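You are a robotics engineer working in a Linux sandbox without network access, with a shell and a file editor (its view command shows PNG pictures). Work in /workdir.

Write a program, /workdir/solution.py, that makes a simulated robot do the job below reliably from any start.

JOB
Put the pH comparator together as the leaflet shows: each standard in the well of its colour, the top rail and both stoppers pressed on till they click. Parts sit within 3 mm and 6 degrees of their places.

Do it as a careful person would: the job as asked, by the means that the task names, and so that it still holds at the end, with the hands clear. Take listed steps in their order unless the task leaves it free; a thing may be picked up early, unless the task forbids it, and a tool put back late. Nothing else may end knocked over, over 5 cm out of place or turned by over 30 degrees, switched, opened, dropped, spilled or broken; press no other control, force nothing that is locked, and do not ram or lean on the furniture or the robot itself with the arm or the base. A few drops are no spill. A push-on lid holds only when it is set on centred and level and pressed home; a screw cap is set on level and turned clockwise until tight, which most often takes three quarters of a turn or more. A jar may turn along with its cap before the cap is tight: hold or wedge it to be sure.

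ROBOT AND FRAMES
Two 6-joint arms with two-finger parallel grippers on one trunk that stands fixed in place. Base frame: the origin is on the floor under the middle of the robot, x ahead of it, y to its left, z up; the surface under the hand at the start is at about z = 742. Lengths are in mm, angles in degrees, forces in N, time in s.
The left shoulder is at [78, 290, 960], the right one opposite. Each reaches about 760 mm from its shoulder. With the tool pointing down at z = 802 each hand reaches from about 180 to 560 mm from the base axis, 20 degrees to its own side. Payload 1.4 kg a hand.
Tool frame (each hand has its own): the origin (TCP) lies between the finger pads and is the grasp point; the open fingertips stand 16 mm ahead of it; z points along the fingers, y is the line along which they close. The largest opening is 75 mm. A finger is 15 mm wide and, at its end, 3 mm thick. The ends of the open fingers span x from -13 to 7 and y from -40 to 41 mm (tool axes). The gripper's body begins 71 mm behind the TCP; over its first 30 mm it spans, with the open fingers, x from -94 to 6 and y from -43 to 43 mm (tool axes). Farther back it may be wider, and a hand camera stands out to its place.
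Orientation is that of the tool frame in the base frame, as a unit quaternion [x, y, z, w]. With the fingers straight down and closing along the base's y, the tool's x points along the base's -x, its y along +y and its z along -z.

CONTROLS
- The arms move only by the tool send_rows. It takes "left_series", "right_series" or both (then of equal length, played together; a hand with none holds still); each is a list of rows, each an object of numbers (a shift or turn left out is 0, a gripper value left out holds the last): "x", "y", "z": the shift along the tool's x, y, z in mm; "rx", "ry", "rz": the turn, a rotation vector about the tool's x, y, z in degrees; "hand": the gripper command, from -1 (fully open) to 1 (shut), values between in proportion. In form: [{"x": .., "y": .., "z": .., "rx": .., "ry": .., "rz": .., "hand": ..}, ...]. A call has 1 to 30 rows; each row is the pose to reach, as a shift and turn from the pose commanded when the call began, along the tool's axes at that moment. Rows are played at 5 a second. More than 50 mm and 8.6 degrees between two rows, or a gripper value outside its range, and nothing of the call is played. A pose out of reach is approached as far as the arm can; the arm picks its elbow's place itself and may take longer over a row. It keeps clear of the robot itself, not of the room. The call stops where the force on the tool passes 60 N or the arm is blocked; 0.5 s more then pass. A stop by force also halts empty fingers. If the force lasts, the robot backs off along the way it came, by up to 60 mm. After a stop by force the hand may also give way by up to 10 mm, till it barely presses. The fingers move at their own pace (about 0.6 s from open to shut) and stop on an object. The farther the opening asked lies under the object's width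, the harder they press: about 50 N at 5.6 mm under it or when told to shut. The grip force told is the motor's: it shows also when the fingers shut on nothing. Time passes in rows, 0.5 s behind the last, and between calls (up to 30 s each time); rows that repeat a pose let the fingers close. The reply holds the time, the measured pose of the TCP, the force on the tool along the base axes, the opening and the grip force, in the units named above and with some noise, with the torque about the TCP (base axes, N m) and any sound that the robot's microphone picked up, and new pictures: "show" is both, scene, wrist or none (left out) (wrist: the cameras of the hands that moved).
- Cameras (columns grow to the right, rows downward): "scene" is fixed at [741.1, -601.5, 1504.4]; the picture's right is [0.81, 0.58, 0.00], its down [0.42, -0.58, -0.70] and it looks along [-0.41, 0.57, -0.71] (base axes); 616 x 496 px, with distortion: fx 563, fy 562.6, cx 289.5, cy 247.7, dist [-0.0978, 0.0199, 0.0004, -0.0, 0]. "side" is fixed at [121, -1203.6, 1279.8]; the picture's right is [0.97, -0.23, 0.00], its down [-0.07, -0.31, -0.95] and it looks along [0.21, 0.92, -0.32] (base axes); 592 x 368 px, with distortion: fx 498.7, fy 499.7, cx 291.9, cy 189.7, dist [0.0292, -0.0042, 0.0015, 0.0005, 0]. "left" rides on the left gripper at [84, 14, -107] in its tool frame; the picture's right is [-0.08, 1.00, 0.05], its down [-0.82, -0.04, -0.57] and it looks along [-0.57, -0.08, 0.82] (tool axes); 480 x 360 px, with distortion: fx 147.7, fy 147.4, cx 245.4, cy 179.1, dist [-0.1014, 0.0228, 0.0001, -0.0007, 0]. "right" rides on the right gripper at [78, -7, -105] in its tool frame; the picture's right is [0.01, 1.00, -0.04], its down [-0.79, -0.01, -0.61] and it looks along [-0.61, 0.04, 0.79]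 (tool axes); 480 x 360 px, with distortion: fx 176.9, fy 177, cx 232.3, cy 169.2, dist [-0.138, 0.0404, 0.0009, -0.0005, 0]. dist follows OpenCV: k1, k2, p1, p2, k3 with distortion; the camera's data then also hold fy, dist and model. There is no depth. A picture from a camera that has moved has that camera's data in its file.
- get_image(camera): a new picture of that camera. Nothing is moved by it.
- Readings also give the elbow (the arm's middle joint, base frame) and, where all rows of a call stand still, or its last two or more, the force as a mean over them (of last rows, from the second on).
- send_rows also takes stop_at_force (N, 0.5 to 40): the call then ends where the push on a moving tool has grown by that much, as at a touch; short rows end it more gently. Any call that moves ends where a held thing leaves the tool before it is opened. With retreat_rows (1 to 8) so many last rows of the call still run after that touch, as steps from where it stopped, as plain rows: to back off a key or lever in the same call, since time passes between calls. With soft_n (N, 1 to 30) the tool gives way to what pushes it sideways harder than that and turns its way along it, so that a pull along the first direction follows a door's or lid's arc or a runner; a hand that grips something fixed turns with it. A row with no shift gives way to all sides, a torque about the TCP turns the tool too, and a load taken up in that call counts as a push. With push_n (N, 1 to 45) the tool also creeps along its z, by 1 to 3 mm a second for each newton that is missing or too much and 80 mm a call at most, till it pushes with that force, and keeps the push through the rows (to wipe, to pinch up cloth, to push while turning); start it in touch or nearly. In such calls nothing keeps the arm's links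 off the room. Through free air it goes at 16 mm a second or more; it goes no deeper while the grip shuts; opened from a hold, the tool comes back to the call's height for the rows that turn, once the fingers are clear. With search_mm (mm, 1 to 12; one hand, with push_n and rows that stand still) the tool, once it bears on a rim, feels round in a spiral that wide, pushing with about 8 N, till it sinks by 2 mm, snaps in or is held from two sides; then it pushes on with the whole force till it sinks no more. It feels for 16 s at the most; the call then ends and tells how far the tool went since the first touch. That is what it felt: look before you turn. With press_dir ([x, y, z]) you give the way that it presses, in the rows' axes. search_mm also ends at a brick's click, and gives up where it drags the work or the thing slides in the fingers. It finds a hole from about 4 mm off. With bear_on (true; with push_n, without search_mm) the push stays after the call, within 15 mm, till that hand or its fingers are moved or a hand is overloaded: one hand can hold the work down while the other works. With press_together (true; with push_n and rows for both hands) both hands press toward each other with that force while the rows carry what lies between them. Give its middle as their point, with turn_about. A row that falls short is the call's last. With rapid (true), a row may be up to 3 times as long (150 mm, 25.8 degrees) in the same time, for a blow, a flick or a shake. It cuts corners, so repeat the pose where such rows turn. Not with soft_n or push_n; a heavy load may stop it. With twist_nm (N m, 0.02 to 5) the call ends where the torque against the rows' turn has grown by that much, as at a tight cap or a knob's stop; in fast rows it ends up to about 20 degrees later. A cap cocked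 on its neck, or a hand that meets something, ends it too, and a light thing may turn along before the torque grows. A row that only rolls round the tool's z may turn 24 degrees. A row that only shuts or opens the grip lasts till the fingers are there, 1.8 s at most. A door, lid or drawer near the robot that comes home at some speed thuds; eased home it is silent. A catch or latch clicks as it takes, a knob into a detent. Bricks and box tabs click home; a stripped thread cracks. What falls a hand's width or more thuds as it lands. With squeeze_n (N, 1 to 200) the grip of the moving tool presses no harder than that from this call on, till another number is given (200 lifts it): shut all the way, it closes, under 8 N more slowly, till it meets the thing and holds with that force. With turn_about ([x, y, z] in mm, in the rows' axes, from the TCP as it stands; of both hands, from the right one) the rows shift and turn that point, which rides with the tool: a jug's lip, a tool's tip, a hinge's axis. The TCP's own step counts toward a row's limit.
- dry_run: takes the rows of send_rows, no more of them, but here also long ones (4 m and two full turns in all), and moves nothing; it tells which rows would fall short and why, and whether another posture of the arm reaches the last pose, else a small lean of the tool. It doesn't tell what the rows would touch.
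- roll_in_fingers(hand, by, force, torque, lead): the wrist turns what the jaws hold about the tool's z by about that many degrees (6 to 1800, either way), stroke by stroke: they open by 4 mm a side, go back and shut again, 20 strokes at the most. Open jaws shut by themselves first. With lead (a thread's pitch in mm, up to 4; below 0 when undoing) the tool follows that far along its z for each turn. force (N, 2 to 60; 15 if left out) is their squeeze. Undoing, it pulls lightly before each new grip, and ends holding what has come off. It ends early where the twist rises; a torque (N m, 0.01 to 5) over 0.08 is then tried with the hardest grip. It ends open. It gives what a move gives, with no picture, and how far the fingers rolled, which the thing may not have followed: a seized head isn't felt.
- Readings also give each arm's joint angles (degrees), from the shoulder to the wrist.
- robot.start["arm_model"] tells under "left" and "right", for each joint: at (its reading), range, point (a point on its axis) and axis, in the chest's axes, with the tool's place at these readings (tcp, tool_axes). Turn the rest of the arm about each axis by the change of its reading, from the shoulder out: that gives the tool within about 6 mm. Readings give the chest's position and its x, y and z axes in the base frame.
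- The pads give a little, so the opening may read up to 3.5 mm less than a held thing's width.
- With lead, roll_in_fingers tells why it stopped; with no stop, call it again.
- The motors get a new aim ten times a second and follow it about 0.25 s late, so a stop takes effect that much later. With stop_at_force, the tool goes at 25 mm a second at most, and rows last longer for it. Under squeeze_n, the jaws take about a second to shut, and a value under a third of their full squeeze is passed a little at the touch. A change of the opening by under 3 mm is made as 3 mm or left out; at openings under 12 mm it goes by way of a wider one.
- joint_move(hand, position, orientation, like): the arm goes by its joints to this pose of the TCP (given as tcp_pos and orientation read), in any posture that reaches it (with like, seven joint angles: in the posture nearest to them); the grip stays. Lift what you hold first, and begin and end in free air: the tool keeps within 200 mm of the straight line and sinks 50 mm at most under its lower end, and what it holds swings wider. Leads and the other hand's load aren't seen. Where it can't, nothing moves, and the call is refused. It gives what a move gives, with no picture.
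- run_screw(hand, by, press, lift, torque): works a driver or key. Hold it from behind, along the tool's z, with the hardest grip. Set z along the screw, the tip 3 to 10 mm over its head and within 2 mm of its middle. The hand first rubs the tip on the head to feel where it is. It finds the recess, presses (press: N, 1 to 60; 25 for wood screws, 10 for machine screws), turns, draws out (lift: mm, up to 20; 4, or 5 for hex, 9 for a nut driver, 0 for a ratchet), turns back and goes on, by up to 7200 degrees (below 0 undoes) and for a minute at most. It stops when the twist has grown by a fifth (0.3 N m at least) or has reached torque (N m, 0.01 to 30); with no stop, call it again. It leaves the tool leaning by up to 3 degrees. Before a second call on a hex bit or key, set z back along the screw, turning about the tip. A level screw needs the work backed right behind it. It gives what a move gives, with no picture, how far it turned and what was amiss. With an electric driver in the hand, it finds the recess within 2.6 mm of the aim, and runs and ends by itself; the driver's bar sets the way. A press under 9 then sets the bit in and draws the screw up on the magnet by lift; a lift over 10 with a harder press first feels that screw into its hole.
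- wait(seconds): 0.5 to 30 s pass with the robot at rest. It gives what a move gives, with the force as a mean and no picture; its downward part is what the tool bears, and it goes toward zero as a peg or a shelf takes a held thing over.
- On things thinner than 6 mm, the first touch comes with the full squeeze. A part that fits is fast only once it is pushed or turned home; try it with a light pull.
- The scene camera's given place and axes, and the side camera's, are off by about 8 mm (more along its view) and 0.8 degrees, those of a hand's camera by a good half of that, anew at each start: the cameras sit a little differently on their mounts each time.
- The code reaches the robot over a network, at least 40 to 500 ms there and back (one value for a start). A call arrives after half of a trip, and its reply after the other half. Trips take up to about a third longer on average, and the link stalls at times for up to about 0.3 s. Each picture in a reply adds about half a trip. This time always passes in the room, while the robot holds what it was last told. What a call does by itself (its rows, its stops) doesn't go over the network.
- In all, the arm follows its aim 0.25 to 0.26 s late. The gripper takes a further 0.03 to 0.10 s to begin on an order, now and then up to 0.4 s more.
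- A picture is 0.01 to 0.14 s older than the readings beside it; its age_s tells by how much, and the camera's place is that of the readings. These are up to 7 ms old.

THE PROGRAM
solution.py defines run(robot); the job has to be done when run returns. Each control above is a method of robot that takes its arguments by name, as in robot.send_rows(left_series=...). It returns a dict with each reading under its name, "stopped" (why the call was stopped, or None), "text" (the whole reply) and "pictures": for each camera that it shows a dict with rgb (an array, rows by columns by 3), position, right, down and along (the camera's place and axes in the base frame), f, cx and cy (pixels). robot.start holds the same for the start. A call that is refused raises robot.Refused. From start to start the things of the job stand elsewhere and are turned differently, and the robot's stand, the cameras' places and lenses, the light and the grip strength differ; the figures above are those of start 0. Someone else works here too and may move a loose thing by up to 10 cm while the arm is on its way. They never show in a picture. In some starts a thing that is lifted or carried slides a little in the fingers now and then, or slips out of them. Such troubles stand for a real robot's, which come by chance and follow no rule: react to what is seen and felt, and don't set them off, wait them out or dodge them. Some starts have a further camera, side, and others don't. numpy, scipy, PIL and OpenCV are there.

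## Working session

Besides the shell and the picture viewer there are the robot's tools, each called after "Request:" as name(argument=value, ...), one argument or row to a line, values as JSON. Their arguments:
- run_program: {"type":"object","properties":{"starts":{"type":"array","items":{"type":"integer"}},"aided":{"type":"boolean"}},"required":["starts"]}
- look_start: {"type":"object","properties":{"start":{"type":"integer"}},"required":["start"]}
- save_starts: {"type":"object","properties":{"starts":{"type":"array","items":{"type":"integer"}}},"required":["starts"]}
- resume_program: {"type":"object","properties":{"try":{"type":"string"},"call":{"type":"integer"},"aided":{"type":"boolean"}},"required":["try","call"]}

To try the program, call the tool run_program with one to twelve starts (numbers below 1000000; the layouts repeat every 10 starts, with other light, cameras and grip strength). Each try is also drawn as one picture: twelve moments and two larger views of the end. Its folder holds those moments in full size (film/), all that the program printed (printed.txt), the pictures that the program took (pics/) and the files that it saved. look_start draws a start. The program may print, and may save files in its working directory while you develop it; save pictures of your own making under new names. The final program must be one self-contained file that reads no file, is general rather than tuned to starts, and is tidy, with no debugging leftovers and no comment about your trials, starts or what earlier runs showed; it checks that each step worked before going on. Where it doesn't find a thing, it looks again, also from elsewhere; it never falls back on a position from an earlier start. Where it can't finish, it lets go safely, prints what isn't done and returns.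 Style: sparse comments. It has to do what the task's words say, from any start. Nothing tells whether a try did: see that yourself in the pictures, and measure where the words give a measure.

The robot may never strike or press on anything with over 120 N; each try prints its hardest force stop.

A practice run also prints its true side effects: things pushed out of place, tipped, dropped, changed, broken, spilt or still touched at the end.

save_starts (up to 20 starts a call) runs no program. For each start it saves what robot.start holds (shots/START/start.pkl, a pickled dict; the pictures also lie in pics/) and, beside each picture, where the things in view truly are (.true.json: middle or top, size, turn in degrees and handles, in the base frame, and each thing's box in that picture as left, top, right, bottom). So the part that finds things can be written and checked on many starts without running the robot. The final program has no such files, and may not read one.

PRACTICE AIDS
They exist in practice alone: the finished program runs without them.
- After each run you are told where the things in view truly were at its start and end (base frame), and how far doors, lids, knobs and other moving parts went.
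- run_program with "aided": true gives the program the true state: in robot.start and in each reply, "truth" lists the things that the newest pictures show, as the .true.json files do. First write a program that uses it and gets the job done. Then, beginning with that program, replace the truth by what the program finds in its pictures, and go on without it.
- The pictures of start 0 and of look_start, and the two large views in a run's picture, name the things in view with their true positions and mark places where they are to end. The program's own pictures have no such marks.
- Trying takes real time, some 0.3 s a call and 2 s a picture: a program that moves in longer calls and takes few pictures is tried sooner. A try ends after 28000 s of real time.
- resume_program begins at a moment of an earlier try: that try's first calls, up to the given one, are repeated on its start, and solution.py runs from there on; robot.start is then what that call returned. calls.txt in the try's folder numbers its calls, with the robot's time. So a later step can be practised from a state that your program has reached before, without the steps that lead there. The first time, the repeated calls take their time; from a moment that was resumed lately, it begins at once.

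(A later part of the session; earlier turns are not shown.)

View /workdir/v/a.png

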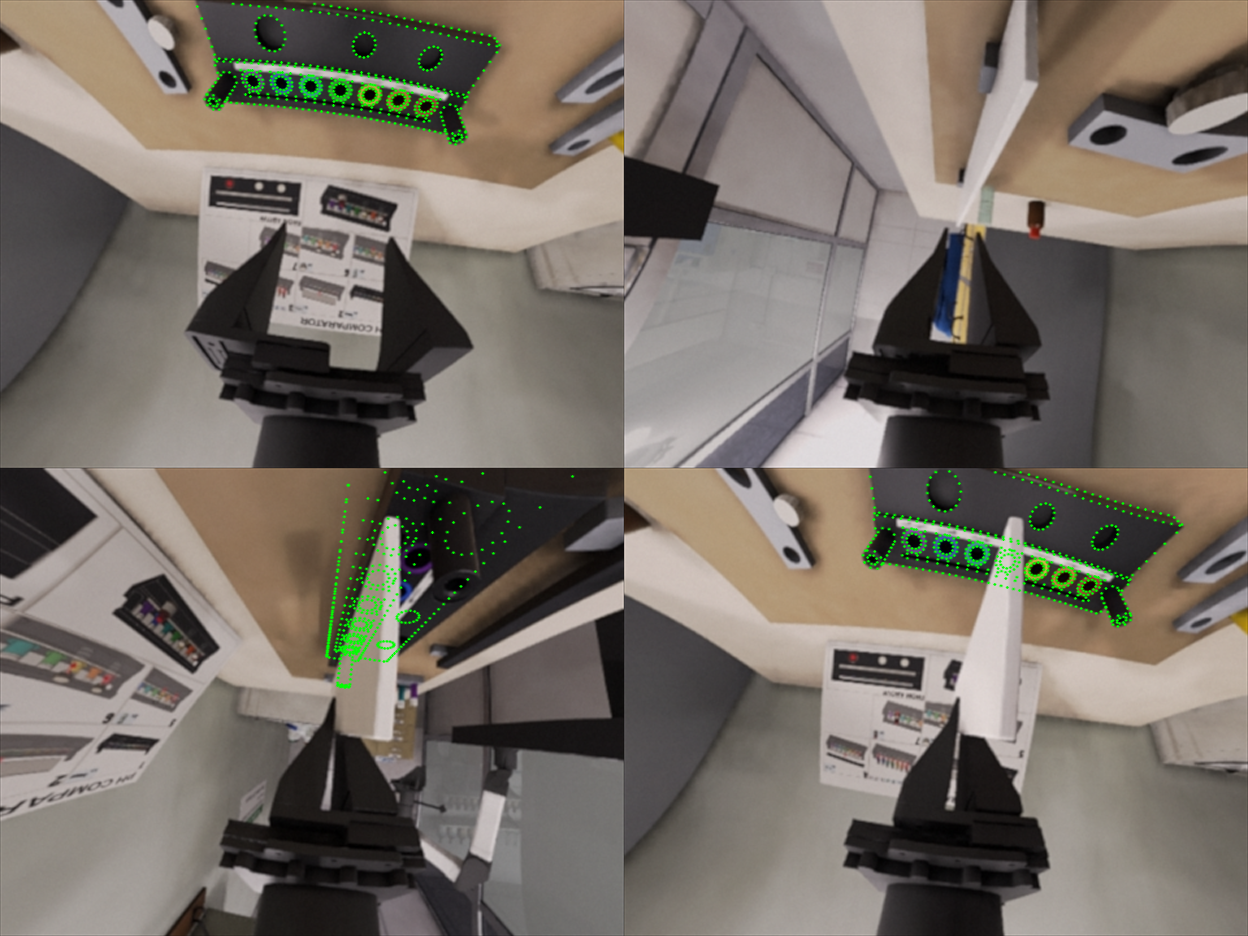

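```bash
cd /workdir && wc -l src/*.py && cat src/d_arm.py && cat t3.py && cat t1.py
```

```text
   197 src/a_geom.py
    47 src/b_kit.py
   201 src/c_vis.py
   240 src/c_wfind.py
   397 src/d_arm.py
   250 src/e_plan.py
   626 src/f_job.py
    14 src/x_exp.py
     1 src/x_full.py
    18 src/x_noise.py
    22 src/x_press.py
     9 src/x_res.py
    55 src/z_dev.py
  2077 total
# ---------------------------------------------------------------- arms

JOINTS = [0, 1, 3, 4, 5, 6]
TRUNK = Box(-200, 148, -417, 417, -180, -85)
HULL = [(60, 0, -150), (75, 0, -110), (-44, 38, -60), (-44, -38, -60), (-44, 0, -146)]


class Linkage:
    """Closed-form kinematics of one arm in the base frame, for single poses or stacks of them."""

    def __init__(self, model, chest):
        self.rest, self.limits = np.array(model["at"])[JOINTS], np.array(model["range"])[JOINTS].T
        P, A = np.array(model["point"])[JOINTS] + chest, np.array(model["axis"])[JOINTS]
        R = Rotation.from_matrix(np.transpose(model["tool_axes"])).as_matrix()
        self.chest, self.foot, self.swing = chest, P[0], heading(P[3] - P[0])
        out = about(2, self.swing)[:, 0]
        wrist = P[4] + A[4] * ((P[5] - P[4]) @ A[4])
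        self.wrist = (wrist - model["tcp"] - chest) @ R
        self.links = np.diff([(p - P[0]) @ (out + 1j * UP) for p in (*P[:4], wrist)])
        self.sign = np.sign([A[0, 2], *(A[1:4] @ np.cross(UP, out)), A[4] @ out, -A[5] @ R[:, 2]])
        self.bend = self.wrist_angles(self.swing, R)
        self.limits[0, 2] = self.rest[2] - np.angle(self.links[1] / self.links[2], deg=True) + 7

    @staticmethod
    def wrist_angles(swing, R):
        M = about(2, -swing) @ R @ DOWN
        return np.degrees(np.stack([np.arctan2(M[..., 0, 2], M[..., 2, 2]), -np.arcsin(np.clip(M[..., 1, 2], -1, 1)),
                                    np.arctan2(M[..., 1, 0], M[..., 1, 1])], -1))

    def chain(self, q, stretch=0):
        """Upper arm, forearm and wrist link as complex numbers, outward + i * up."""
        d = (q - self.rest) * self.sign
        pitches = np.radians(np.cumsum(d[..., 1:4], -1))
        return self.links[1:] * (1 + stretch / abs(self.links[1:])) * np.exp(-1j * pitches)

    def ends(self, q, stretch=0):
        """Where the upper arm, the forearm and the wrist link end."""
        w = (self.links[0] + self.chain(q, stretch).cumsum(-1))[..., None]
        out = about(2, self.swing + ((q - self.rest) * self.sign)[..., :1])[..., 0]
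        return self.foot + out * w.real + UP * w.imag

    def forward(self, q, stretch=0):
        d = (q - self.rest) * self.sign
        R = (about(2, self.swing + d[..., 0]) @ about(1, self.bend[0] + d[..., 1:4].sum(-1))
             @ about(0, self.bend[1] + d[..., 4]) @ about(2, self.bend[2] + d[..., 5]) @ DOWN)
        return pose(self.ends(q, stretch)[..., 2, :] - R @ self.wrist, R)

    def inverse(self, T, stretch=0):
        upper, fore, last = self.links[1:] * (1 + stretch / abs(self.links[1:]))
        w = T[..., :3, 3] + T[..., :3, :3] @ self.wrist - self.foot
        bend = wrap(self.wrist_angles(heading(w), T[..., :3, :3]) - self.bend)
        z = np.hypot(w[..., 0], w[..., 1]) + 1j * w[..., 2] - self.links[0]
        z = z - last * np.exp(-1j * np.radians(bend[..., 0]))
        cosine = (abs(z) ** 2 + abs(upper) ** 2 - abs(fore) ** 2) / (2 * abs(z) * abs(upper))
        elbow = z / abs(z) * abs(upper) * np.exp(1j * np.arccos(np.clip(cosine, -1, 1)))
        a, b = -np.angle(elbow / upper, deg=True), -np.angle((z - elbow) / fore, deg=True)
        d = np.stack([heading(w) - self.swing, a, b - a, bend[..., 0] - b, bend[..., 1], bend[..., 2]], -1)
        return self.rest + d * self.sign

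    def loads(self, q):
        """Rough gravity torques on the joints, N m."""
        upper, fore, last = np.moveaxis(self.chain(q).real, -1, 0) / 1000
        lean = -0.4 * np.sin(np.radians(self.bend[1] + (q[..., 4] - self.rest[4]) * self.sign[4]))
        shoulder = 30 * upper + 19 * (fore + last)
        return np.stack([0 * last, shoulder, 19 * (fore + last), 19 * last, lean, 0 * last], -1) * self.sign

    def room(self, q):
        """Degrees left to the nearest joint limit; fewer near full stretch, the trunk or the shoulder."""
        hand = apply(self.forward(q), HULL)
        trunk = TRUNK.distance(np.concatenate([hand, self.ends(q)], -2) - self.chest) - 55
        shoulder = norm(hand - self.foot - 60 * UP, axis=-1) - 108
        left = np.minimum((q - self.limits[0]) * [1, 1, 0.4, 1, 1, 1], self.limits[1] - q)
        return np.concatenate([left, trunk / 3, shoulder / 3], -1).min(-1)


# An arm's unknowns: joint zeros, backlash, sag, link lengths, camera mount, stand and the kit's scale.
ZERO, PLAY, SAG, STRETCH, MOUNT, STAND, SCALE = np.s_[0:6, 6:12, 12:18, 18:21, 21:27, 27:33, 33]
GUESS = np.r_[[0] * 6, 0.17, 0.1, 0.05, 0.05, 0.1, 0.08, 0, 0.08, 0, 0.5, 0.85, 0, [0] * 13, 1.0, 0, 1.02]
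DOUBT = np.r_[2, 2, 2, 3, 3, 3, [0.06] * 6, 0.01, 0.07, 0.12, 0.3, 0.4, 0.01, [1.2] * 3, [4] * 3, [0.5] * 3,
              20, 20, 15, 0.5, 0.6, 3, 0.05]
JITTER = np.diag(np.square([0.5, 0.5, 0.5, 0.14, 0.14, 0.14]))
# How far each joint trails its command, in degrees: by itself, and more for each N m that it bears.
DRAG, LOAD_DRAG = np.array([[0.42, 0.47, 0.68, 0.8, 0.86, 0.8], [0, 0.12, 0.05, 0, 1.15, 0]])
# How far each joint gives to a N m, and the share of the arm's weight that the motors leave unborne.
GIVE, DROOP = np.degrees(1 / np.array([80, 80, 80, 10, 10, 10])), 0.045
ROW_KEYS = ("x", "y", "z", "rx", "ry", "rz")


class Arm:
    """One arm: a self-calibrating model of where it truly is, and moves that allow for joint friction."""

    def __init__(self, robot, side):
        self.robot, self.side = robot, side
        self.linkage = Linkage(robot.start["arm_model"][side], np.array(robot.start["chest position"]))
        self.x, self.spread, self.sightings = GUESS.copy(), np.diag(DOUBT ** 2), []
        self.kit = pose()
        self.trim, self.lag = np.zeros(6), np.zeros(6)
        self.held, self.grip, self.felt_slide = None, None, np.zeros(3)
        self.snapped, self.shunned = False, []
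        self.read(robot.start)
        self.command, self.synced = self.reading, False
        self.bracket = inv(self.reading) @ View(robot.start["pictures"][side]).T

    def read(self, reply):
        def get(key):
            return np.array(reply[f"{self.side}_{key}"], float)

        told = pose(get("tcp_pos"), Rotation.from_quat(get("orientation")).as_matrix())
        q = get("joint angles")[JOINTS]
        r, A = jacobian(lambda x: np.r_[(x - q) / 0.04, offset(self.linkage.forward(x), told) / 0.08], q)
        self.q = q - np.linalg.lstsq(A, r, rcond=None)[0]
        self.reading = self.linkage.forward(self.q)
        self.gap, self.force, self.reply = float(get("finger_gap")), get("wrist_force"), reply
        self.listen(reply)

    def listen(self, reply):
        heard = " ".join(row for row in reply["text"].splitlines() if row.startswith("heard"))
        self.snapped |= "snap" in heard or "click" in heard

    def call(self, control, **arguments):
        try:
            self.read(getattr(self.robot, control)(**arguments))
            hitch = self.reply["stopped"] or "out of reach" * ("out of reach" in self.reply["text"])
        except self.robot.Refused as refusal:
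            hitch = str(refusal)
        if hitch:
            self.command, self.synced = self.reading, False
        if self.held:
            self.held.T = self.tool @ self.grip
            if not self.clasps(self.held):
                self.held, hitch = None, "the part slipped out"
        if hitch:
            raise Setback(f"{self.side} hand: {hitch}")

    def tool_at(self, q, lag, x):
        true = q + x[ZERO] - x[PLAY] * lag + x[SAG] * self.linkage.loads(q)
        T = inv(nudged(self.kit, x[STAND])) @ self.linkage.forward(true, x[STRETCH])
        T[..., :3, 3] /= x[SCALE]
        return T

    def camera_on_tool(self, x):
        T = nudged(self.bracket, x[MOUNT])
        T[:3, 3] /= x[SCALE]
        return T

    @property
    def tool(self):
        return self.tool_at(self.q, self.lag, self.x)

    @property
    def foot(self):
        return apply(inv(nudged(self.kit, self.x[STAND])), self.linkage.foot) / self.x[SCALE]

    def joints_for(self, T):
        T = nudged(self.kit, self.x[STAND]) @ pose(T[..., :3, 3] * self.x[SCALE], T[..., :3, :3])
        q = self.linkage.inverse(T, self.x[STRETCH]) - self.x[ZERO]
        return q - self.x[SAG] * self.linkage.loads(q - self.x[SAG] * self.linkage.loads(q))

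    def room(self, T):
        return self.linkage.room(self.joints_for(T))

    # -- seeing

    def hand_mask(self, view):
        mask, back = np.zeros_like(view.mask), inv(nudged(self.bracket, self.x[MOUNT]))

        def fill(points, grow):
            u = view.lens(apply(back, points))[:, None] + grow * circle(0, 1, 8)[:, :2]
            cv2.fillConvexPoly(mask, cv2.convexHull(u.reshape(-1, 2).round().astype(np.int32)), 255)

        for side, k in itertools.product((-1, 1), range(len(FINGER) - 1)):
            fill([(x, side * (self.gap / 2 + t), z) for z, x0, x1, thick in FINGER[k:k + 2]
                  for x in (x0, x1) for t in (0, thick)], 2.5 + 1.5 * k)
        fill(grid((-90, 10), np.linspace(-47, 47, 5), (-62, -101)).T, 9)
        fill(grid((-70, -15), (-30, 30), (-100, -130, -150)).T, 9)
        return mask

    def predict(self, q, lag, T):
        """How far camera pose T is from the model's, and the model's derivative by its unknowns."""
        r, A = jacobian(lambda x: offset(T, self.tool_at(q, lag, x) @ self.camera_on_tool(x)), self.x, 1e-4)
        return r, -A

    def look(self, block, parts):
        """Take a picture, find the camera's pose from block and board, and learn from it."""
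        reply = self.robot.get_image(camera=self.side)
        self.listen(reply)
        view = View(reply["pictures"][self.side])
        view.mask = self.hand_mask(view)
        view.T = guess = self.tool @ self.camera_on_tool(self.x)
        A = self.predict(self.q, self.lag, guess)[1]
        spread = A @ self.spread @ A.T + JITTER
        seen = locate_camera(view, spread, block, parts, len(self.sightings) < 8)
        if seen:
            soften = inv(np.eye(6) + seen[0] @ JITTER)
            self.learn((self.q, self.lag, guess, soften @ seen[0], soften @ seen[1]))
        view.tool = view.T @ inv(self.camera_on_tool(self.x))
        view.error = offset(view.tool, self.tool)
        return view

    def learn(self, sighting):
        self.sightings.append(sighting)
        anew = len(self.sightings) <= 12
        for _ in range(3 if anew else 1):
            H = np.diag(DOUBT ** -2.0) if anew else inv(self.spread)
            b = H @ (GUESS - self.x) * anew
            for q, lag, T, info, pull in self.sightings if anew else [sighting]:
                r, A = self.predict(q, lag, T)
                H, b = H + A.T @ info @ A, b + A.T @ (info @ r + pull)
            self.spread = inv(H)
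            self.x = self.x + self.spread @ b

    # -- moving

    def send(self, commands, gap=None):
        """Play joint commands as rows. Rows count from the last commanded pose, so that is tracked."""
        commands = np.clip(commands, self.linkage.limits[0] + 1, self.linkage.limits[1] - 1)
        poses = [self.command]
        for q, T in zip(commands, self.linkage.forward(commands)):
            last, d = poses[-1], offset(T, poses[-1])
            # A quick bend of the elbow reads as a force on the tool.
            n = 1 + int(max(norm(d[:3]) / 48, norm(d[3:]) / 8.3, abs(q - self.linkage.inverse(last))[2] / 5))
            poses += [nudged(last, d * (k + 1) / n) for k in range(n)]
        hand = {} if gap is None else {"hand": float(np.clip(1 - gap / 37.5, -1, 1))}
        for first in range(1, len(poses), 30):
            steps = [offset(inv(self.command) @ T, pose()) for T in poses[first:first + 30]]
            steps = [np.r_[s[:3].round(1), s[3:].round(2)] for s in steps]
            rows = [dict(zip(ROW_KEYS, map(float, s)), **hand) for s in steps]
            self.command = self.command @ nudged(pose(), steps[-1])
            self.call("send_rows", **{self.side + "_series": rows})
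            trail = self.linkage.inverse(self.command) - self.q
            self.lag = np.where(abs(trail) > 0.5 * self.drag(self.q), np.sign(trail), self.lag)

    def drag(self, q):
        return DRAG + LOAD_DRAG * abs(self.linkage.loads(q))

    def sync(self, q=None):
        """Give an absolute command, after which the commanded pose is known exactly."""
        q = np.clip(self.q if q is None else q, self.linkage.limits[0] + 3, self.linkage.limits[1] - 3)
        T = self.linkage.forward(q)
        p, quat = T[:3, 3].round(1), Rotation.from_matrix(T[:3, :3]).as_quat().round(3)
        self.command, self.synced = pose(p, Rotation.from_quat(quat).as_matrix()), True
        like = np.insert(q, 2, 0).tolist()
        self.call("joint_move", hand=self.side, position=p.tolist(), orientation=quat.tolist(), like=like)

    def within_limits(self, q):
        if (q < self.linkage.limits[0] + 1).any() or (q > self.linkage.limits[1] - 1).any():
            raise Setback(f"the {self.side} hand can't get there")
        return q

    def lead(self, path, way, gap=None):
        """Take the joints along path, commanding each ahead by its drag in the way that it turns."""
        ahead = way * (self.drag(path) + self.x[PLAY]) - DROOP * GIVE * self.linkage.loads(path)
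        self.send(np.pad(path + ahead + self.trim, ((0, 2), (0, 0)), "edge"), gap)

    def follow(self, path, gap=None):
        way, last = np.zeros_like(path), self.q - self.x[PLAY] * self.lag
        for k, q in enumerate(path):
            way[k] = np.sign(q - last) * (abs(q - last) > 0.06)
            last = np.where(way[k], q, last)
        for k in range(len(path) - 2, -1, -1):
            way[k] = np.where(way[k], way[k], way[k + 1])
        for k in range(len(path)):
            way[k] = np.where(way[k], way[k], way[k - 1] if k else self.lag)
        self.lead(path, way, gap)

    def arc(self, A, B, pace):
        """Joint path from tool pose A to B that sweeps round the arm's foot; pace is units a row."""
        a, b = A[:3, 3] - self.foot, B[:3, 3] - self.foot
        sweep = wrap(heading(b) - heading(a))
        b, twist = about(2, -sweep) @ b, offset(pose(R=about(2, -sweep) @ B[:3, :3]), A)[3:]
        qa, qb = self.joints_for(A), self.within_limits(self.joints_for(B))
        n = int(max(norm(B[:3, 3] - A[:3, 3]), 6 * (norm(twist) + abs(sweep)), 6 * abs(qb - qa)[5]) / pace * 1.5) + 2
        t = np.arange(1, n + 1) / n
        t = t * t * (3 - 2 * t)
        T = self.tool_at(qa + t[:, None] * (qb - qa), 0, self.x)
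        p = self.foot + (about(2, sweep * t) @ (a + t[:, None] * (b - a))[..., None])[..., 0]
        for share in (1, 0.5, 0):
            path = self.joints_for(shifted(T, share * (p - T[:, :3, 3])))
            if self.linkage.room(path).min() > min(2, self.linkage.room(qa), self.linkage.room(qb)) - 0.5:
                break
        return path

    def move(self, *goals, pace=35, gap=None):
        stops = [self.tool, *goals]
        self.follow(np.concatenate([self.arc(A, B, pace) for A, B in zip(stops, goals)]), gap)

    def shift(self, d, pace):
        self.move(shifted(self.tool, d), pace=pace)

    def levers(self, q, point):
        """How a point of the tool's frame moves with each joint, units a degree."""
        return jacobian(lambda q: apply(self.tool_at(q, 0, self.x), point), q)[1]

    def settle(self, T, points, tolerance, most=np.inf, sunk=np.inf):
        """Come down on pose T until these points of the tool's frame are within tolerance of their places.

        Small corrections make the joints stick and jump, so each try lifts off and brings all of them in sliding.
        False if something is in the way, so that a try bears on it or misses by over most, or if one ends sunk too low.
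        """
        q, trim = self.within_limits(self.joints_for(T)), self.trim
        J = self.levers(q, np.mean(points, axis=0))
        back = np.r_[1, 1.8 * np.sign(J[2, 1:3]), 0, 0, 1.4]
        back[3:5] = np.clip(np.linalg.solve(J[:2, 3:5], -J[:2] @ back), -6, 6)
        for k in range(9):
            self.lead(q + np.outer((1, 1, 1, 1, 0.75, 0.5, 0.25, 0), back), np.outer([1] * 3 + [-1] * 5, np.sign(back)))
            off = apply(T, points) - apply(self.tool, points)
            miss = norm(off * [1, 1, 0.5], axis=1).max()
            print(round(miss, 1), end=' ')  # DBG
            if miss < tolerance * (1 + 0.1 * k):
                break
            if miss > most or self.force[2] > 4.5 or off[:, 2].min() > sunk or self.snapped:
                self.trim = trim
                return False
            self.trim = np.clip(self.trim + (q - self.q + self.x[PLAY] * self.lag) / min(k + 1.5, 3), -2, 2)
        return miss < 3 * tolerance

    def press(self, point, most):
        """Bear straight down with a point of the tool, harder and harder until something snaps, then ease off.

        The soft arm can't rest far behind its command, so the higher forces come as strokes that return at once.
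        """
        start = base = self.linkage.inverse(self.command)
        height = apply(self.tool, point)[2]
        for force in range(4, most + 1, 4):
            command = start - GIVE * force * np.degrees(self.levers(self.q, point)[2]) / 1000
            lead, step = (norm((self.linkage.forward(command) - T)[:3, 3]) for T in (self.reading, self.command))
            if lead < 190:
                self.send([*np.linspace(base, command, 4)[1:], command])
                base = command
            else:
                stroke = np.linspace(base, command, int(step / 44) + 2)
                self.send([*stroke[1:], *stroke[::-1]])
            print('   ', force, round(lead), self.force, apply(self.tool, point).round(1), self.snapped)  # DBG
            if self.snapped or apply(self.tool, point)[2] < height - 10 - force / 2.2:
                break
        self.send(np.linspace(base, start, 8)[1:])

    def fingers(self, gap):
        self.call("send_rows", **{self.side + "_series": [{"hand": float(np.clip(1 - gap / 37.5, -1, 1))}] * 2})

    def clasps(self, part):
        half = part.half_width(self.grip[1])
        return abs(self.gap + 0.6 - 2 * half * self.x[SCALE]) < 1.2 + 0.1 * half

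    def hold(self, part, error):
        """Note a part as held. The pads centre and align it; what it is off the planned grip along them stays."""
        print('gap', self.gap, 'off', error[:3, 3].round(1))  # DBG
        self.held, self.felt_slide = part, np.zeros(3)
        self.grip = nudged(pose(), offset(error, pose()) * [1, 0, 1, 0, 1, 0]) @ self.grip

    def hang(self, T):
        """How far the hand and its load reach below the tool's origin."""
        X = hand_points(self, self.gap)
        if self.held:
            X = np.r_[X, apply(self.grip, self.held.corners)]
        return T[2, 3] - apply(T, X)[:, 2].min()

    def above(self, T, height):
        """T raised till the hand and its load clear a height, and drawn in as far as the arm's reach asks."""
        T = shifted(T, UP * max(0, height + self.hang(T) - T[2, 3]))
        inward = (self.foot - T[:3, 3]) * [1, 1, 0]
        T = shifted(T, np.outer(range(0, 80, 3), inward / norm(inward)))
        return T[np.minimum(self.joints_for(T)[:, 2] - self.linkage.limits[0, 2], 8).argmax()]

    def rise(self):
        """Go straight up out of whatever the hand is in, and on over the top of everything."""
        high = self.above(self.tool, SAFE_Z)
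        climb = high[2, 3] - self.tool[2, 3]
        if climb > 8:
            steps = [self.above(self.tool, SAFE_Z - d) for d in np.linspace(climb, 0, int(climb / 8) + 2)[1:]]
            self.follow(self.joints_for(np.array(steps)))

    def travel(self, T, gap=None):
        """Go to T over the top of everything."""
        self.rise()
        if not self.synced:
            self.sync()
        self.trim = np.zeros(6)
        self.move(self.above(T, SAFE_Z), T, gap=gap)

    def park(self):
        """Draw back to the arm's own side, high over the bench."""
        side = np.sign(self.linkage.foot[1])
        self.sync(self.linkage.inverse(pose(self.linkage.foot + [190, 170 * side, 50], aim(40 * side))))

    def viewpoints(self, target, heights, rolls=(0,), sides=(0,)):
        """Reachable tool poses whose camera has target in the free part of its picture."""
        yaw, pitch, roll, ahead, side, height = grid(range(-100, 101, 20), (-20, -10, 0, 15, 30, 45), rolls,
                                                     (2, 10, 18), sides, heights)
        R = aim(heading(target - self.foot) + yaw, pitch, roll)
        ray = (R @ about(1, -ahead) @ about(0, side))[:, :, 2]
        eye = target + ray * ((height - target[2]) / np.minimum(ray[:, 2], -0.1))[:, None]
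        T = pose(eye - R @ self.camera_on_tool(self.x)[:3, 3], R)
        good = (self.room(T) > 6) & (T[:, 2, 3] > SAFE_Z + 16) & (norm(T[:, :2, 3] - self.foot[:2], axis=1) > 190)
        return T[good], eye[good], np.c_[yaw, pitch, ahead][good]


from t1 import *
for run in sys.argv[1:]:
    job,L,V=setup(run)
    k=[k for k,v in enumerate(V) if v.held=='opal screen'][0]; v=V[k]
    print(run,[(x.i,offset(x.block,pose())[[0,1,5]].round(1),round(x.support,2)) for x in V[k-2:k+2]])
    a=[a for a in job.arms if a.side==v.side][0]; a.x=v.x; sc=job.parts[0]; B=BLOCK.at(V[k-1].block)
    E=np.concatenate([s.edges(UP,4) for s in sc.solids])[:,:3]
    for m in L['moves']:
        if V[k-2].i<m['i']<v.i:
            Ts=a.tool_at(m['cmd'],0,a.x)
            held=L['log'][m['i']][2][v.side+'_finger_gap']<5
            d=[B.distance(apply(T@v.grip,E)).min() for T in Ts]; h=[B.distance(apply(T,hand_points(a,4))).min() for T in Ts]
            print(m['i'],len(Ts),held,'screen',round(min(d)),'hand',round(min(h)),m['tool'][:3,3].round(),m['force'])
    if '152' in run: sheet([draw(x,[BLOCK.at(x.block)],1.3) for x in V[k-2:k+2]],2)
from lib import *
def setup(run):
    L,V,arms=load(run); job=fake_job(L,arms)
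    first=[k for k,v in enumerate(V) if len(v.parts)>=14][0]
    for v in V[:first+1]:
        a=arms[v.side]; a.x,a.kit,a.q=v.x,v.kit,v.q
    for p in job.parts: p.T=V[first].parts[p.name]
    return job,L,V
if __name__=='__main__':
  for s in range(130,140):
    job,L,V=setup(f'runs/046_start{s}')
    print(s,'feet',[a.foot[:2].round() for a in job.arms],'near',[(p.name[-8:],p.middle[:2].round()) for p in job.parts if -175<p.middle[0]<-40 and abs(p.middle[1])<165])
    for name in('opal screen','top rail','purple standard','green standard'):
        p=[q for q in job.parts if q.name==name][0]; row=[]
        for d in (0,15,30,45,55):
            job.block.T=pose((-d,0,0))
            c,arm,T,gap=best_carry(job.arms,p,[p.seat],job.others(p))[0]
            if arm is None: row.append('  -  '); continue
            e=landings(arm,p,p.seat,(inv(p.T)@T)[None],job.others(p))[1][0]
            row.append(f'c{c:3.0f} p{180-tilt(T):3.0f} l{tilt(e):3.0f}')
        print('   ',name[:8],' | '.join(row))
```

```bash
cd /workdir && cat src/e_plan.py src/b_kit.py
```

```text
# ---------------------------------------------------------------- planning

# For each kind: the height that the fingers reach down from, and how deep under it they may pinch.
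PINCHES = {"screen": (56, (12,)), "standard": (57, (7, 9.5)), "rail": (20.2, (5.5,)), "cell": (48.3, (7, 10)),
           "stopper": (18.5, (5.3,)), "bottle": (36.6, (6.5,))}
MIDDLE = np.array([-100, 0, 0])
# Where on its rests or the racks the rail can lie on its side with room under it for a finger, and its yaw there.
BEDS = [((-138.4, 19, 11.4), 0), ((-145, 268, 14.4), 0), ((-5, 299, 14.4), 90)]
# Degrees that the block turns for each unit that it is slid and each unit that the fingers are off its middle.
SWERVE = 0.014


class Spot:
    """A place for a part on the block or the board, at some depth under the opening that leads to it.

    entries are the poses, in the spot's frame, in which the part may be let go; rest is the one that it then takes.
    """

    def __init__(self, base, local, depth, entries, rest=np.eye(4), price=12):
        self.base, self.local, self.depth, self.price = base, local, depth, price
        self.entries, self.rest = entries.reshape(-1, 4, 4), rest
        self.over = max(OVER_Z - local[2, 3], depth + 14)

    @property
    def T(self):
        return self.base.T @ self.local


def turns(part):
    """The turns that leave a part as it is."""
    return pose(R=about(2, np.arange(0, 360, 10 if part.round else 180)))


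def tipped(part, *angles):
    """The part's poses when tipped over the lower edge of its body, to all sides."""
    edge = np.array([(np.sign(a) * part.solids[0].hi[0], 0, part.solids[0].lo[2]) for a in angles])
    return turns(part)[:, None] @ pose(edge, about(1, angles)) @ pose(-edge)


def hand_points(arm, gap):
    points = []
    for z in (16, 11, 5, -1, -7, -15, -25, -35, -45, -53, -60):
        x0, x1, thick = (np.interp(-z, -FINGER[:, 0], FINGER[:, k]) for k in (1, 2, 3))
        ys = np.outer((-1, 1), (gap / 2, gap / 2 + thick)).ravel()
        points.append(grid(np.linspace(x0, x1, 2 + int((x1 - x0) / 9)), ys, (z,)).T)
    points += [grid(np.linspace(-94, 7, 8), np.linspace(-45, 45, 7), (-65,)).T, grid((-94, 7), (-45, 0, 45), (-101,)).T,
               grid((-75, -13), (-30, 30), (-140, -200)).T, grid((25, 45), (-12, 12), (-100,)).T,
               grid(*[(-15, 0, 15)] * 3).T + arm.bracket[:3, 3] + [6, 0, -6]]
    return np.concatenate(points) / arm.x[SCALE]


def clearance(X, things):
    """For each set of points, the least distance to the things, the bench and the leaflet behind it."""
    d = np.minimum(X[..., 2] - TABLE_Z, 0.85 * (165 + 0.6 * X[..., 2] - X[..., 0]))
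    low = X[..., 2] < SAFE_Z + 10
    if low.any():
        P = X[low]
        middle, span = P.mean(0), norm(P - P.mean(0), axis=1).max() + 20
        near = [BOARD] + [thing for thing in things if thing.distance(middle) < span]
        d[low] = np.min([d[low]] + [thing.distance(P) for thing in near], axis=0)
    return d.min(-1)


def pinching(point, R, depth):
    """Tool poses that have a point between the pads, depth behind their tips."""
    return pose(point - (R @ np.c_[2 - 0.364 * depth, 0 * depth, 16 - depth][..., None])[..., 0], R)


def top_grips(part):
    """Holds from over the part's top, or over the face that a rolled rail turns up."""
    top, depths = PINCHES[part.kind]
    frame = upper_face(part)[0] @ pose((3.5 - top) * UP) if part.kind == "rail" and tilt(part.T) > 45 else part.T
    pitches = -20, -10, 0, 8, 15, 21, 27, 33, 39, 45, 50
    pitch, depth, along = grid(pitches, depths, (0,) if part.round else range(-90, 91, 15))
    holds = pinching(np.c_[0 * along, along, top - depth], aim(90, pitch), depth)
    price = ((pitch - 15) / 15) ** 2 + 0.3 * (max(depths) - depth) + (along / 30) ** 2
    # A rail on its side is held in another way from its other end.
    for table in np.split(frame @ turns(part)[:, None] @ holds, 1 if abs(frame[:3, 2] @ part.T[:3, 2]) > 0.5 else 2):
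        yield table, price


def fallen_grips(part):
    """Holds on a round part that lies on its side or stands on its head."""
    (top, depths), lying = PINCHES[part.kind], bool(tilt(part.T) < 140)
    level = about(2, heading(part.T[:3, 2])) @ about(1, (tilt(part.T) - 90) * lying)
    across = [top - depths[0]] + [top / 2, top / 4] * (top > 30), range(0, 360, 180 if lying else 30)
    endwise = [part.height - part.half_width(UP)], (90, 270)
    for zs, yaws in [across] + [endwise] * lying:
        yaw, pitch, z = grid(yaws, (-42, -38, -33, -20, -10, 0, 10, 20, 30, 38, 43, 47), zs)
        s, c = np.sin(np.radians(pitch)), np.cos(np.radians(pitch))
        depth = np.minimum((part.radius - 2 - 4 * abs(s)) / (c + 0.364 * s), 5)
        T = pinching(apply(part.T, np.outer(z, UP)), level @ aim(yaw, pitch), depth)
        yield T[None], (pitch / 30) ** 2 + (zs[0] - z) / 8


def grips(part):
    """Tables of tool poses on the part and their columns' prices; a column is one hold, turned round the part."""
    if tilt(part.T) < 60 or not part.round:
        yield from top_grips(part)
    if tilt(part.T) > 30 and part.round:
        yield from fallen_grips(part)


def stance_costs(arm, T, shifts, radius, margin, things):
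    """What tool poses cost with the fingers margin clear of a radius. They must stay in reach when shifted."""
    q = arm.joints_for(T)
    room = np.min([arm.linkage.room(q)] + [arm.room(shifted(T, d)) + 1.5 for d in shifts], axis=0)
    ok, cost = room > 3, np.full(room.shape, np.inf)
    free = clearance(apply(T[ok], hand_points(arm, 2 * (radius + margin))), things)
    tight = 30 / np.clip(free, 1e-3, margin + 3) ** 2 + 15 / margin ** 2
    cost[ok] = np.where(free > 0.8, tight + (8 / room[ok]) ** 2 + (q[ok][:, 5] / 90) ** 2, np.inf)
    return cost + sum(25 * np.exp(-(norm(q - bad, axis=-1) / 15) ** 2) for bad in arm.shunned)


def takings(arm, T, half, things):
    """For each column of tool poses: the cost, pose and opening of its best one."""
    margins = (3, 5, 8)
    cost = np.concatenate([stance_costs(arm, T, [OVER_Z * UP], half, margin, things) for margin in margins])
    k, i = np.divmod(cost.argmin(0), len(T))
    return cost.min(0), T[i, np.arange(len(i))], 2 * (half + np.take(margins, k)) * arm.x[SCALE]


def easy_to_take(arms, part, things):
    return any((takings(arm, table, part.half_width((inv(part.T) @ table[0, 0])[:, 1]), things)[0] + price).min() < 18
               for arm, (table, price) in itertools.product(arms, grips(part)))


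def landings(arm, part, spot, holds, things):
    """For each hold: the cost of bringing the part to a spot, and the entry that suits best."""
    lean = abs(tilt(spot.entries) - tilt(spot.rest))[:, None]
    # A bar that enters leaning is let go at the opening and pushed upright.
    leaning = (lean[..., None] > 1) * (spot.depth > 0 and not part.round)
    height = leaning * (spot.depth - 3)
    P = shifted(spot.T @ spot.entries[:, None], height * UP)
    shifts = [(spot.over - height) * UP, leaning * (UP - P[..., :3, 2]) * (part.height - 8) + 15 * UP]
    cost = stance_costs(arm, P @ holds, shifts, part.half_width(holds[0, :, 1]), 3, things) + 6 * (lean > 1) + lean / 3
    cost[:, (spot.depth > 0) & (abs(holds[:, 2, 1]) > 0.5)] = np.inf
    return cost.min(0), spot.entries[cost.argmin(0)]


def best_poke(arms, point, things, shifts=()):
    """The cheapest way to bring shut fingertips to a point: arm and tool pose."""
    yaw, pitch = grid(range(-180, 180, 10), range(5, 54, 3))
    T = pose(point - aim(yaw, pitch) @ TIP, aim(yaw, pitch))
    cost = np.array([stance_costs(arm, T, [25 * UP, *shifts], -5, 5, things) + (pitch / 12) ** 2 for arm in arms])
    if cost.min() == np.inf:
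        raise Setback("no hand reaches the place to press")
    k, i = divmod(cost.argmin(), len(T))
    return arms[k], T[i]


def best_carry(arms, part, spots, things):
    """For each spot, the cheapest way for one of the arms to take the part there: cost, arm, tool pose, opening."""
    ways = [(np.inf, None, None, None)] * len(spots)
    for arm, (table, price) in itertools.product(arms, grips(part)):
        holds = inv(part.T) @ table[0]
        cost, T, gap = takings(arm, table, part.half_width(holds[0, :, 1]), things)
        ok = np.flatnonzero(cost < np.inf)
        for n, spot in enumerate(spots if len(ok) else ()):
            total = (cost + price)[ok] + landings(arm, part, spot, holds[ok], things)[0]
            if total.min() < ways[n][0]:
                ways[n] = total.min(), arm, T[ok[total.argmin()]], gap[ok[total.argmin()]]
    return ways


def best_draw(arms, block, drawn, waiting, seated):
    """By which free hole and how far to draw the block nearer, for the sake of the next part and the long ones."""
    holes = [hole for hole in np.r_[RINGS[[3, 2, 4]], [BLOCK_SOCKETS[0][0]]]
             if all(norm(part.seat.local[:2, 3] - hole[:2]) > 5 for part in seated)]
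    draws = [(RINGS[3], 0), *itertools.product(holes, range(12, 49, 6))]
    moved = [block.at(block.T @ pose(hole - (length, 0, 0), about(2, SWERVE * hole[1] * length)) @ pose(-hole))
             for hole, length in draws]
    X = np.concatenate([apply(thing.T, thing.edges(1000 * UP)[:, :3]) for thing in [RACKS, *waiting]])
    strays = drawn + [offset(there.T, block.T) for there in moved]
    shift, turn = norm(strays[:, :2], axis=1), abs(strays[:, 5])
    barred = np.array([there.distance(X).min() < 12 for there in moved]) | (shift > 49) | (turn > 12)
    costs = 0.12 * shift + 0.2 * turn + np.r_[0, 2 + 999 * barred[1:]]
    for part in waiting[:1] + [part for part in waiting[1:] if not part.round]:
        seats = [Spot(there, part.seat.local, part.seat.depth, part.seat.entries) for there in moved]
        things = [thing for thing in [RACKS, *waiting] if thing is not part]
        costs += [min(way[0], 40) for way in best_carry(arms, part, seats, things)]
    print('costs', np.minimum(costs, 99).round())  # DBG
    return draws[costs.argmin()]


def open_places(things, room, count):
    """Places on the board with that much room round them, the first in reach of both arms, the rest far apart."""
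    X = grid(range(-170, 90, 15), range(-270, 220, 15), (0,)).T
    X = X[np.min([thing.distance(X + 8 * UP) for thing in things], axis=0) > room]
    places, far = [], -norm(X - MIDDLE, axis=1)
    for _ in range(min(count, len(X))):
        places.append(X[far.argmax()])
        far = norm(X[:, None] - places, axis=2).min(1) - 0.3 * norm(X - MIDDLE, axis=1)
    return places


def vacant(spots, part, things):
    spine = np.linspace(*part.feet, 30) + 12 * UP
    parts = [thing for thing in things if thing.kind in SHAPES]
    return [spot for spot in spots if all(p.distance(apply(spot.T, spine)).min() > part.radius + 4 for p in parts)]


def standing_spots(part, block, things):
    """Places where a part can stand for a while."""
    if part.kind == "standard":
        spots = ([Spot(RACKS, pose(c * (1, 1, 0)), c[2], turns(part), price=5) for c in HOLES]
                 + [Spot(block, pose(c - 12.5 * UP), 12.5, tipped(part, -8, 0, 8)) for c, _ in BLOCK_SOCKETS])
    elif part.kind == "screen":
        spots = [Spot(RACKS, pose((-156.8, y, 0)), 16, turns(part)) for y in (-245, -225, -265)]
    elif part.kind == "rail":
        spots = [Spot(RACKS, pose((-138.4, y, 2.7)), 0, tipped(part, -44, -36, 0, 36, 44)) for y in (19, -5, 42)]
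    else:
        spots = [Spot(RACKS, pose(p), 0, tipped(part, -8, 0, 8)) for p in open_places(things, 26, 10)]
    return vacant(spots, part, things)


def lying_spots(part, things):
    """Places where a part can lie on its side, a round one with its foot away from the robot."""
    half, tips = part.half_width(UP), np.array([0, -12, 12] if part.round else [0, -18, 18, -25, 25])
    heights = part.radius * np.cos(np.radians(tips)) + half * np.sin(np.radians(abs(tips)))
    lies = pose(np.outer(heights, UP), about(1, tips - 90)) @ pose((half - part.height) * UP)
    if part.round:
        places = itertools.product(open_places(things, part.height / 2 + 10, 6), (-80, -40, 0, 40, 80))
    else:
        places = [(p, yaw + turned) for p, yaw in BEDS for turned in (0, 180) if part.kind == "rail"]
    entries = lies @ turns(part)[::3 if part.round else 1, None]
    return vacant([Spot(RACKS, pose(p, about(2, yaw)), 0, entries, lies[0]) for p, yaw in places], part, things)


def route(arms, part, seat, things):
    """The cheapest way to a part's seat, if need be over spots where it is taken anew.

    Returns the whole cost and, for the first carry, the spot, arm, tool pose and opening.
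    """
    goals = [(0, seat)]

    def cheapest(T):
        ways = best_carry(arms, part.at(T), [spot for _, spot in goals], things)
        ways = [(cost + more, spot, *way) for (cost, *way), (more, spot) in zip(ways, goals)]
        return min(ways, key=lambda way: way[0])

    best = cheapest(part.T)
    for spots in standing_spots(part, seat.base, things), lying_spots(part, things) if tilt(part.T) > 30 else []:
        if best[0] > 15 and spots:
            onward = [(cheapest(spot.T @ spot.rest)[0] + spot.price, spot) for spot in spots]
            goals += sorted((goal for goal in onward if goal[0] < best[0]), key=lambda goal: goal[0])[:12]
            best = cheapest(part.T)
    return best


# ---------------------------------------------------------------- the kit

HUES = {"purple": 279, "blue": 227, "teal": 180, "green": 117, "yellow": 49, "orange": 20, "red": 358}
RINGS = np.array([(0, 30 * i, 26.0) for i in range(-3, 4)])
# The mouths of the racks' holes and, with their radii, those of the wider sockets in the cell holder and the block.
HOLES = np.array([(56.1 * k - 157.2, y, 14.4) for y, n in ((238.3, 3), (299, 4)) for k in range(n)])
HOLDER_SOCKETS = [((x, -201.1, 12.7), 9.7) for x in (-82.3, -16.8)]
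BLOCK_SOCKETS = [((-40.3, y, 20), r) for y, r in ((14.9, 9.6), (74.8, 9.6), (-67.4, 13.4))]
TABLE_Z = -7.7
BOARD = Box(-194.1, 113.1, -354.3, 354.3, TABLE_Z, 0)
# The racks, cell holder, rail rests and screen clips that are part of the board.
RACKS = Thing(
    "work board",
    [Box(-171.1, 25.1, 284.8, 313.2, 0, 14.4), Box(-171.1, -30.8, 224.1, 252.5, 0, 14.4),
     Box(-98.7, -0.3, -217.7, -184.5, 0, 12.7)]
    + [Box(-156.9, -119.9, y - 5.6, y + 5.6, 0, 11.4) for y in (98.2, -60.9)]
    + [Box(-165.5, -148.1, y - 7.2, y + 7.2, 0, 16) for y in (-179.7, -310.4)],
    [circle(c, 7.4, 10) for c in HOLES] + [circle(c, r, 12) for c, r in HOLDER_SOCKETS]
    + [rectangle(-194.1, 113.1, -354.3, 354.3, 0, 14)],
    spacing=7, T=pose())
BLOCK = Thing(
    "comparator block",
    [Box(-58.8, -17.6, -126.1, 126.1, 0, 20), Box(-17.6, 27.1, -126.1, 126.1, 0, 25.5),
     Cylinder(8.1, 25.5, 66.4, -116.1), Cylinder(8.1, 25.5, 66.4, 116.1)],
    [circle(c, r, n) for c in RINGS for r, n in ((7.0, 12), (11.1, 16))]
    + [circle(c, r, 16) for c, r in BLOCK_SOCKETS]
    + [circle((0, y, 66.4), 4.1, 8) for y in (-116.1, 116.1)]
    + [rectangle(13.2, 17.7, -101.9, 101.9, 25.5, 10), line((-10.6, -105, 26), (-10.6, 105, 26), 10)],
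    spacing=7, T=pose())
OVER_Z, SAFE_Z = 74, 95
SHAPES = {
    "screen": ([Box(-1.85, 1.85, -100.5, 100.5, 0, 56.1)], [], 5),
    "standard": ([Cylinder(6.85, 1, 44.5), Cylinder(6.95, 44.5, 57.2)], [], 2.5),
    "rail": ([Box(-9.15, 9.15, -125, 125, 8.7, 20.2)] + [Cylinder(3.7, 0, 8.7, y) for y in (-116.1, 116.1)], [], 4),
    "cell": ([Cylinder(9.2, 0, 48.3)], [], 2.5),
    "stopper": ([Cylinder(7.3, 0, 7.2), Cylinder(10.15, 7.2, 18.5)], [], 2.5),
    "bottle": ([Cylinder(12.8, 0, 36.6), Cylinder(7.25, 41.8, 54.1)], [], 2.5),
}
# Heights at which a part may come to rest on the parts that were put in before it.
PERCHES = {"rail": (56, 64), "stopper": (49.5, 55.8)}

# The finger's outline, station by station: z, x from, x to, thickness (tool frame, mm).
FINGER = np.array([[16, -2, 6, 2.5], [5, -10, 6, 4.5], [-6, -18, 6, 7], [-35, -39, 7, 16],
                   [-53, -55, 7, 23], [-60, -90, 7, 24], [-71, -90, 7, 24]])
TIP = np.array([2.0, 0, 16])
```

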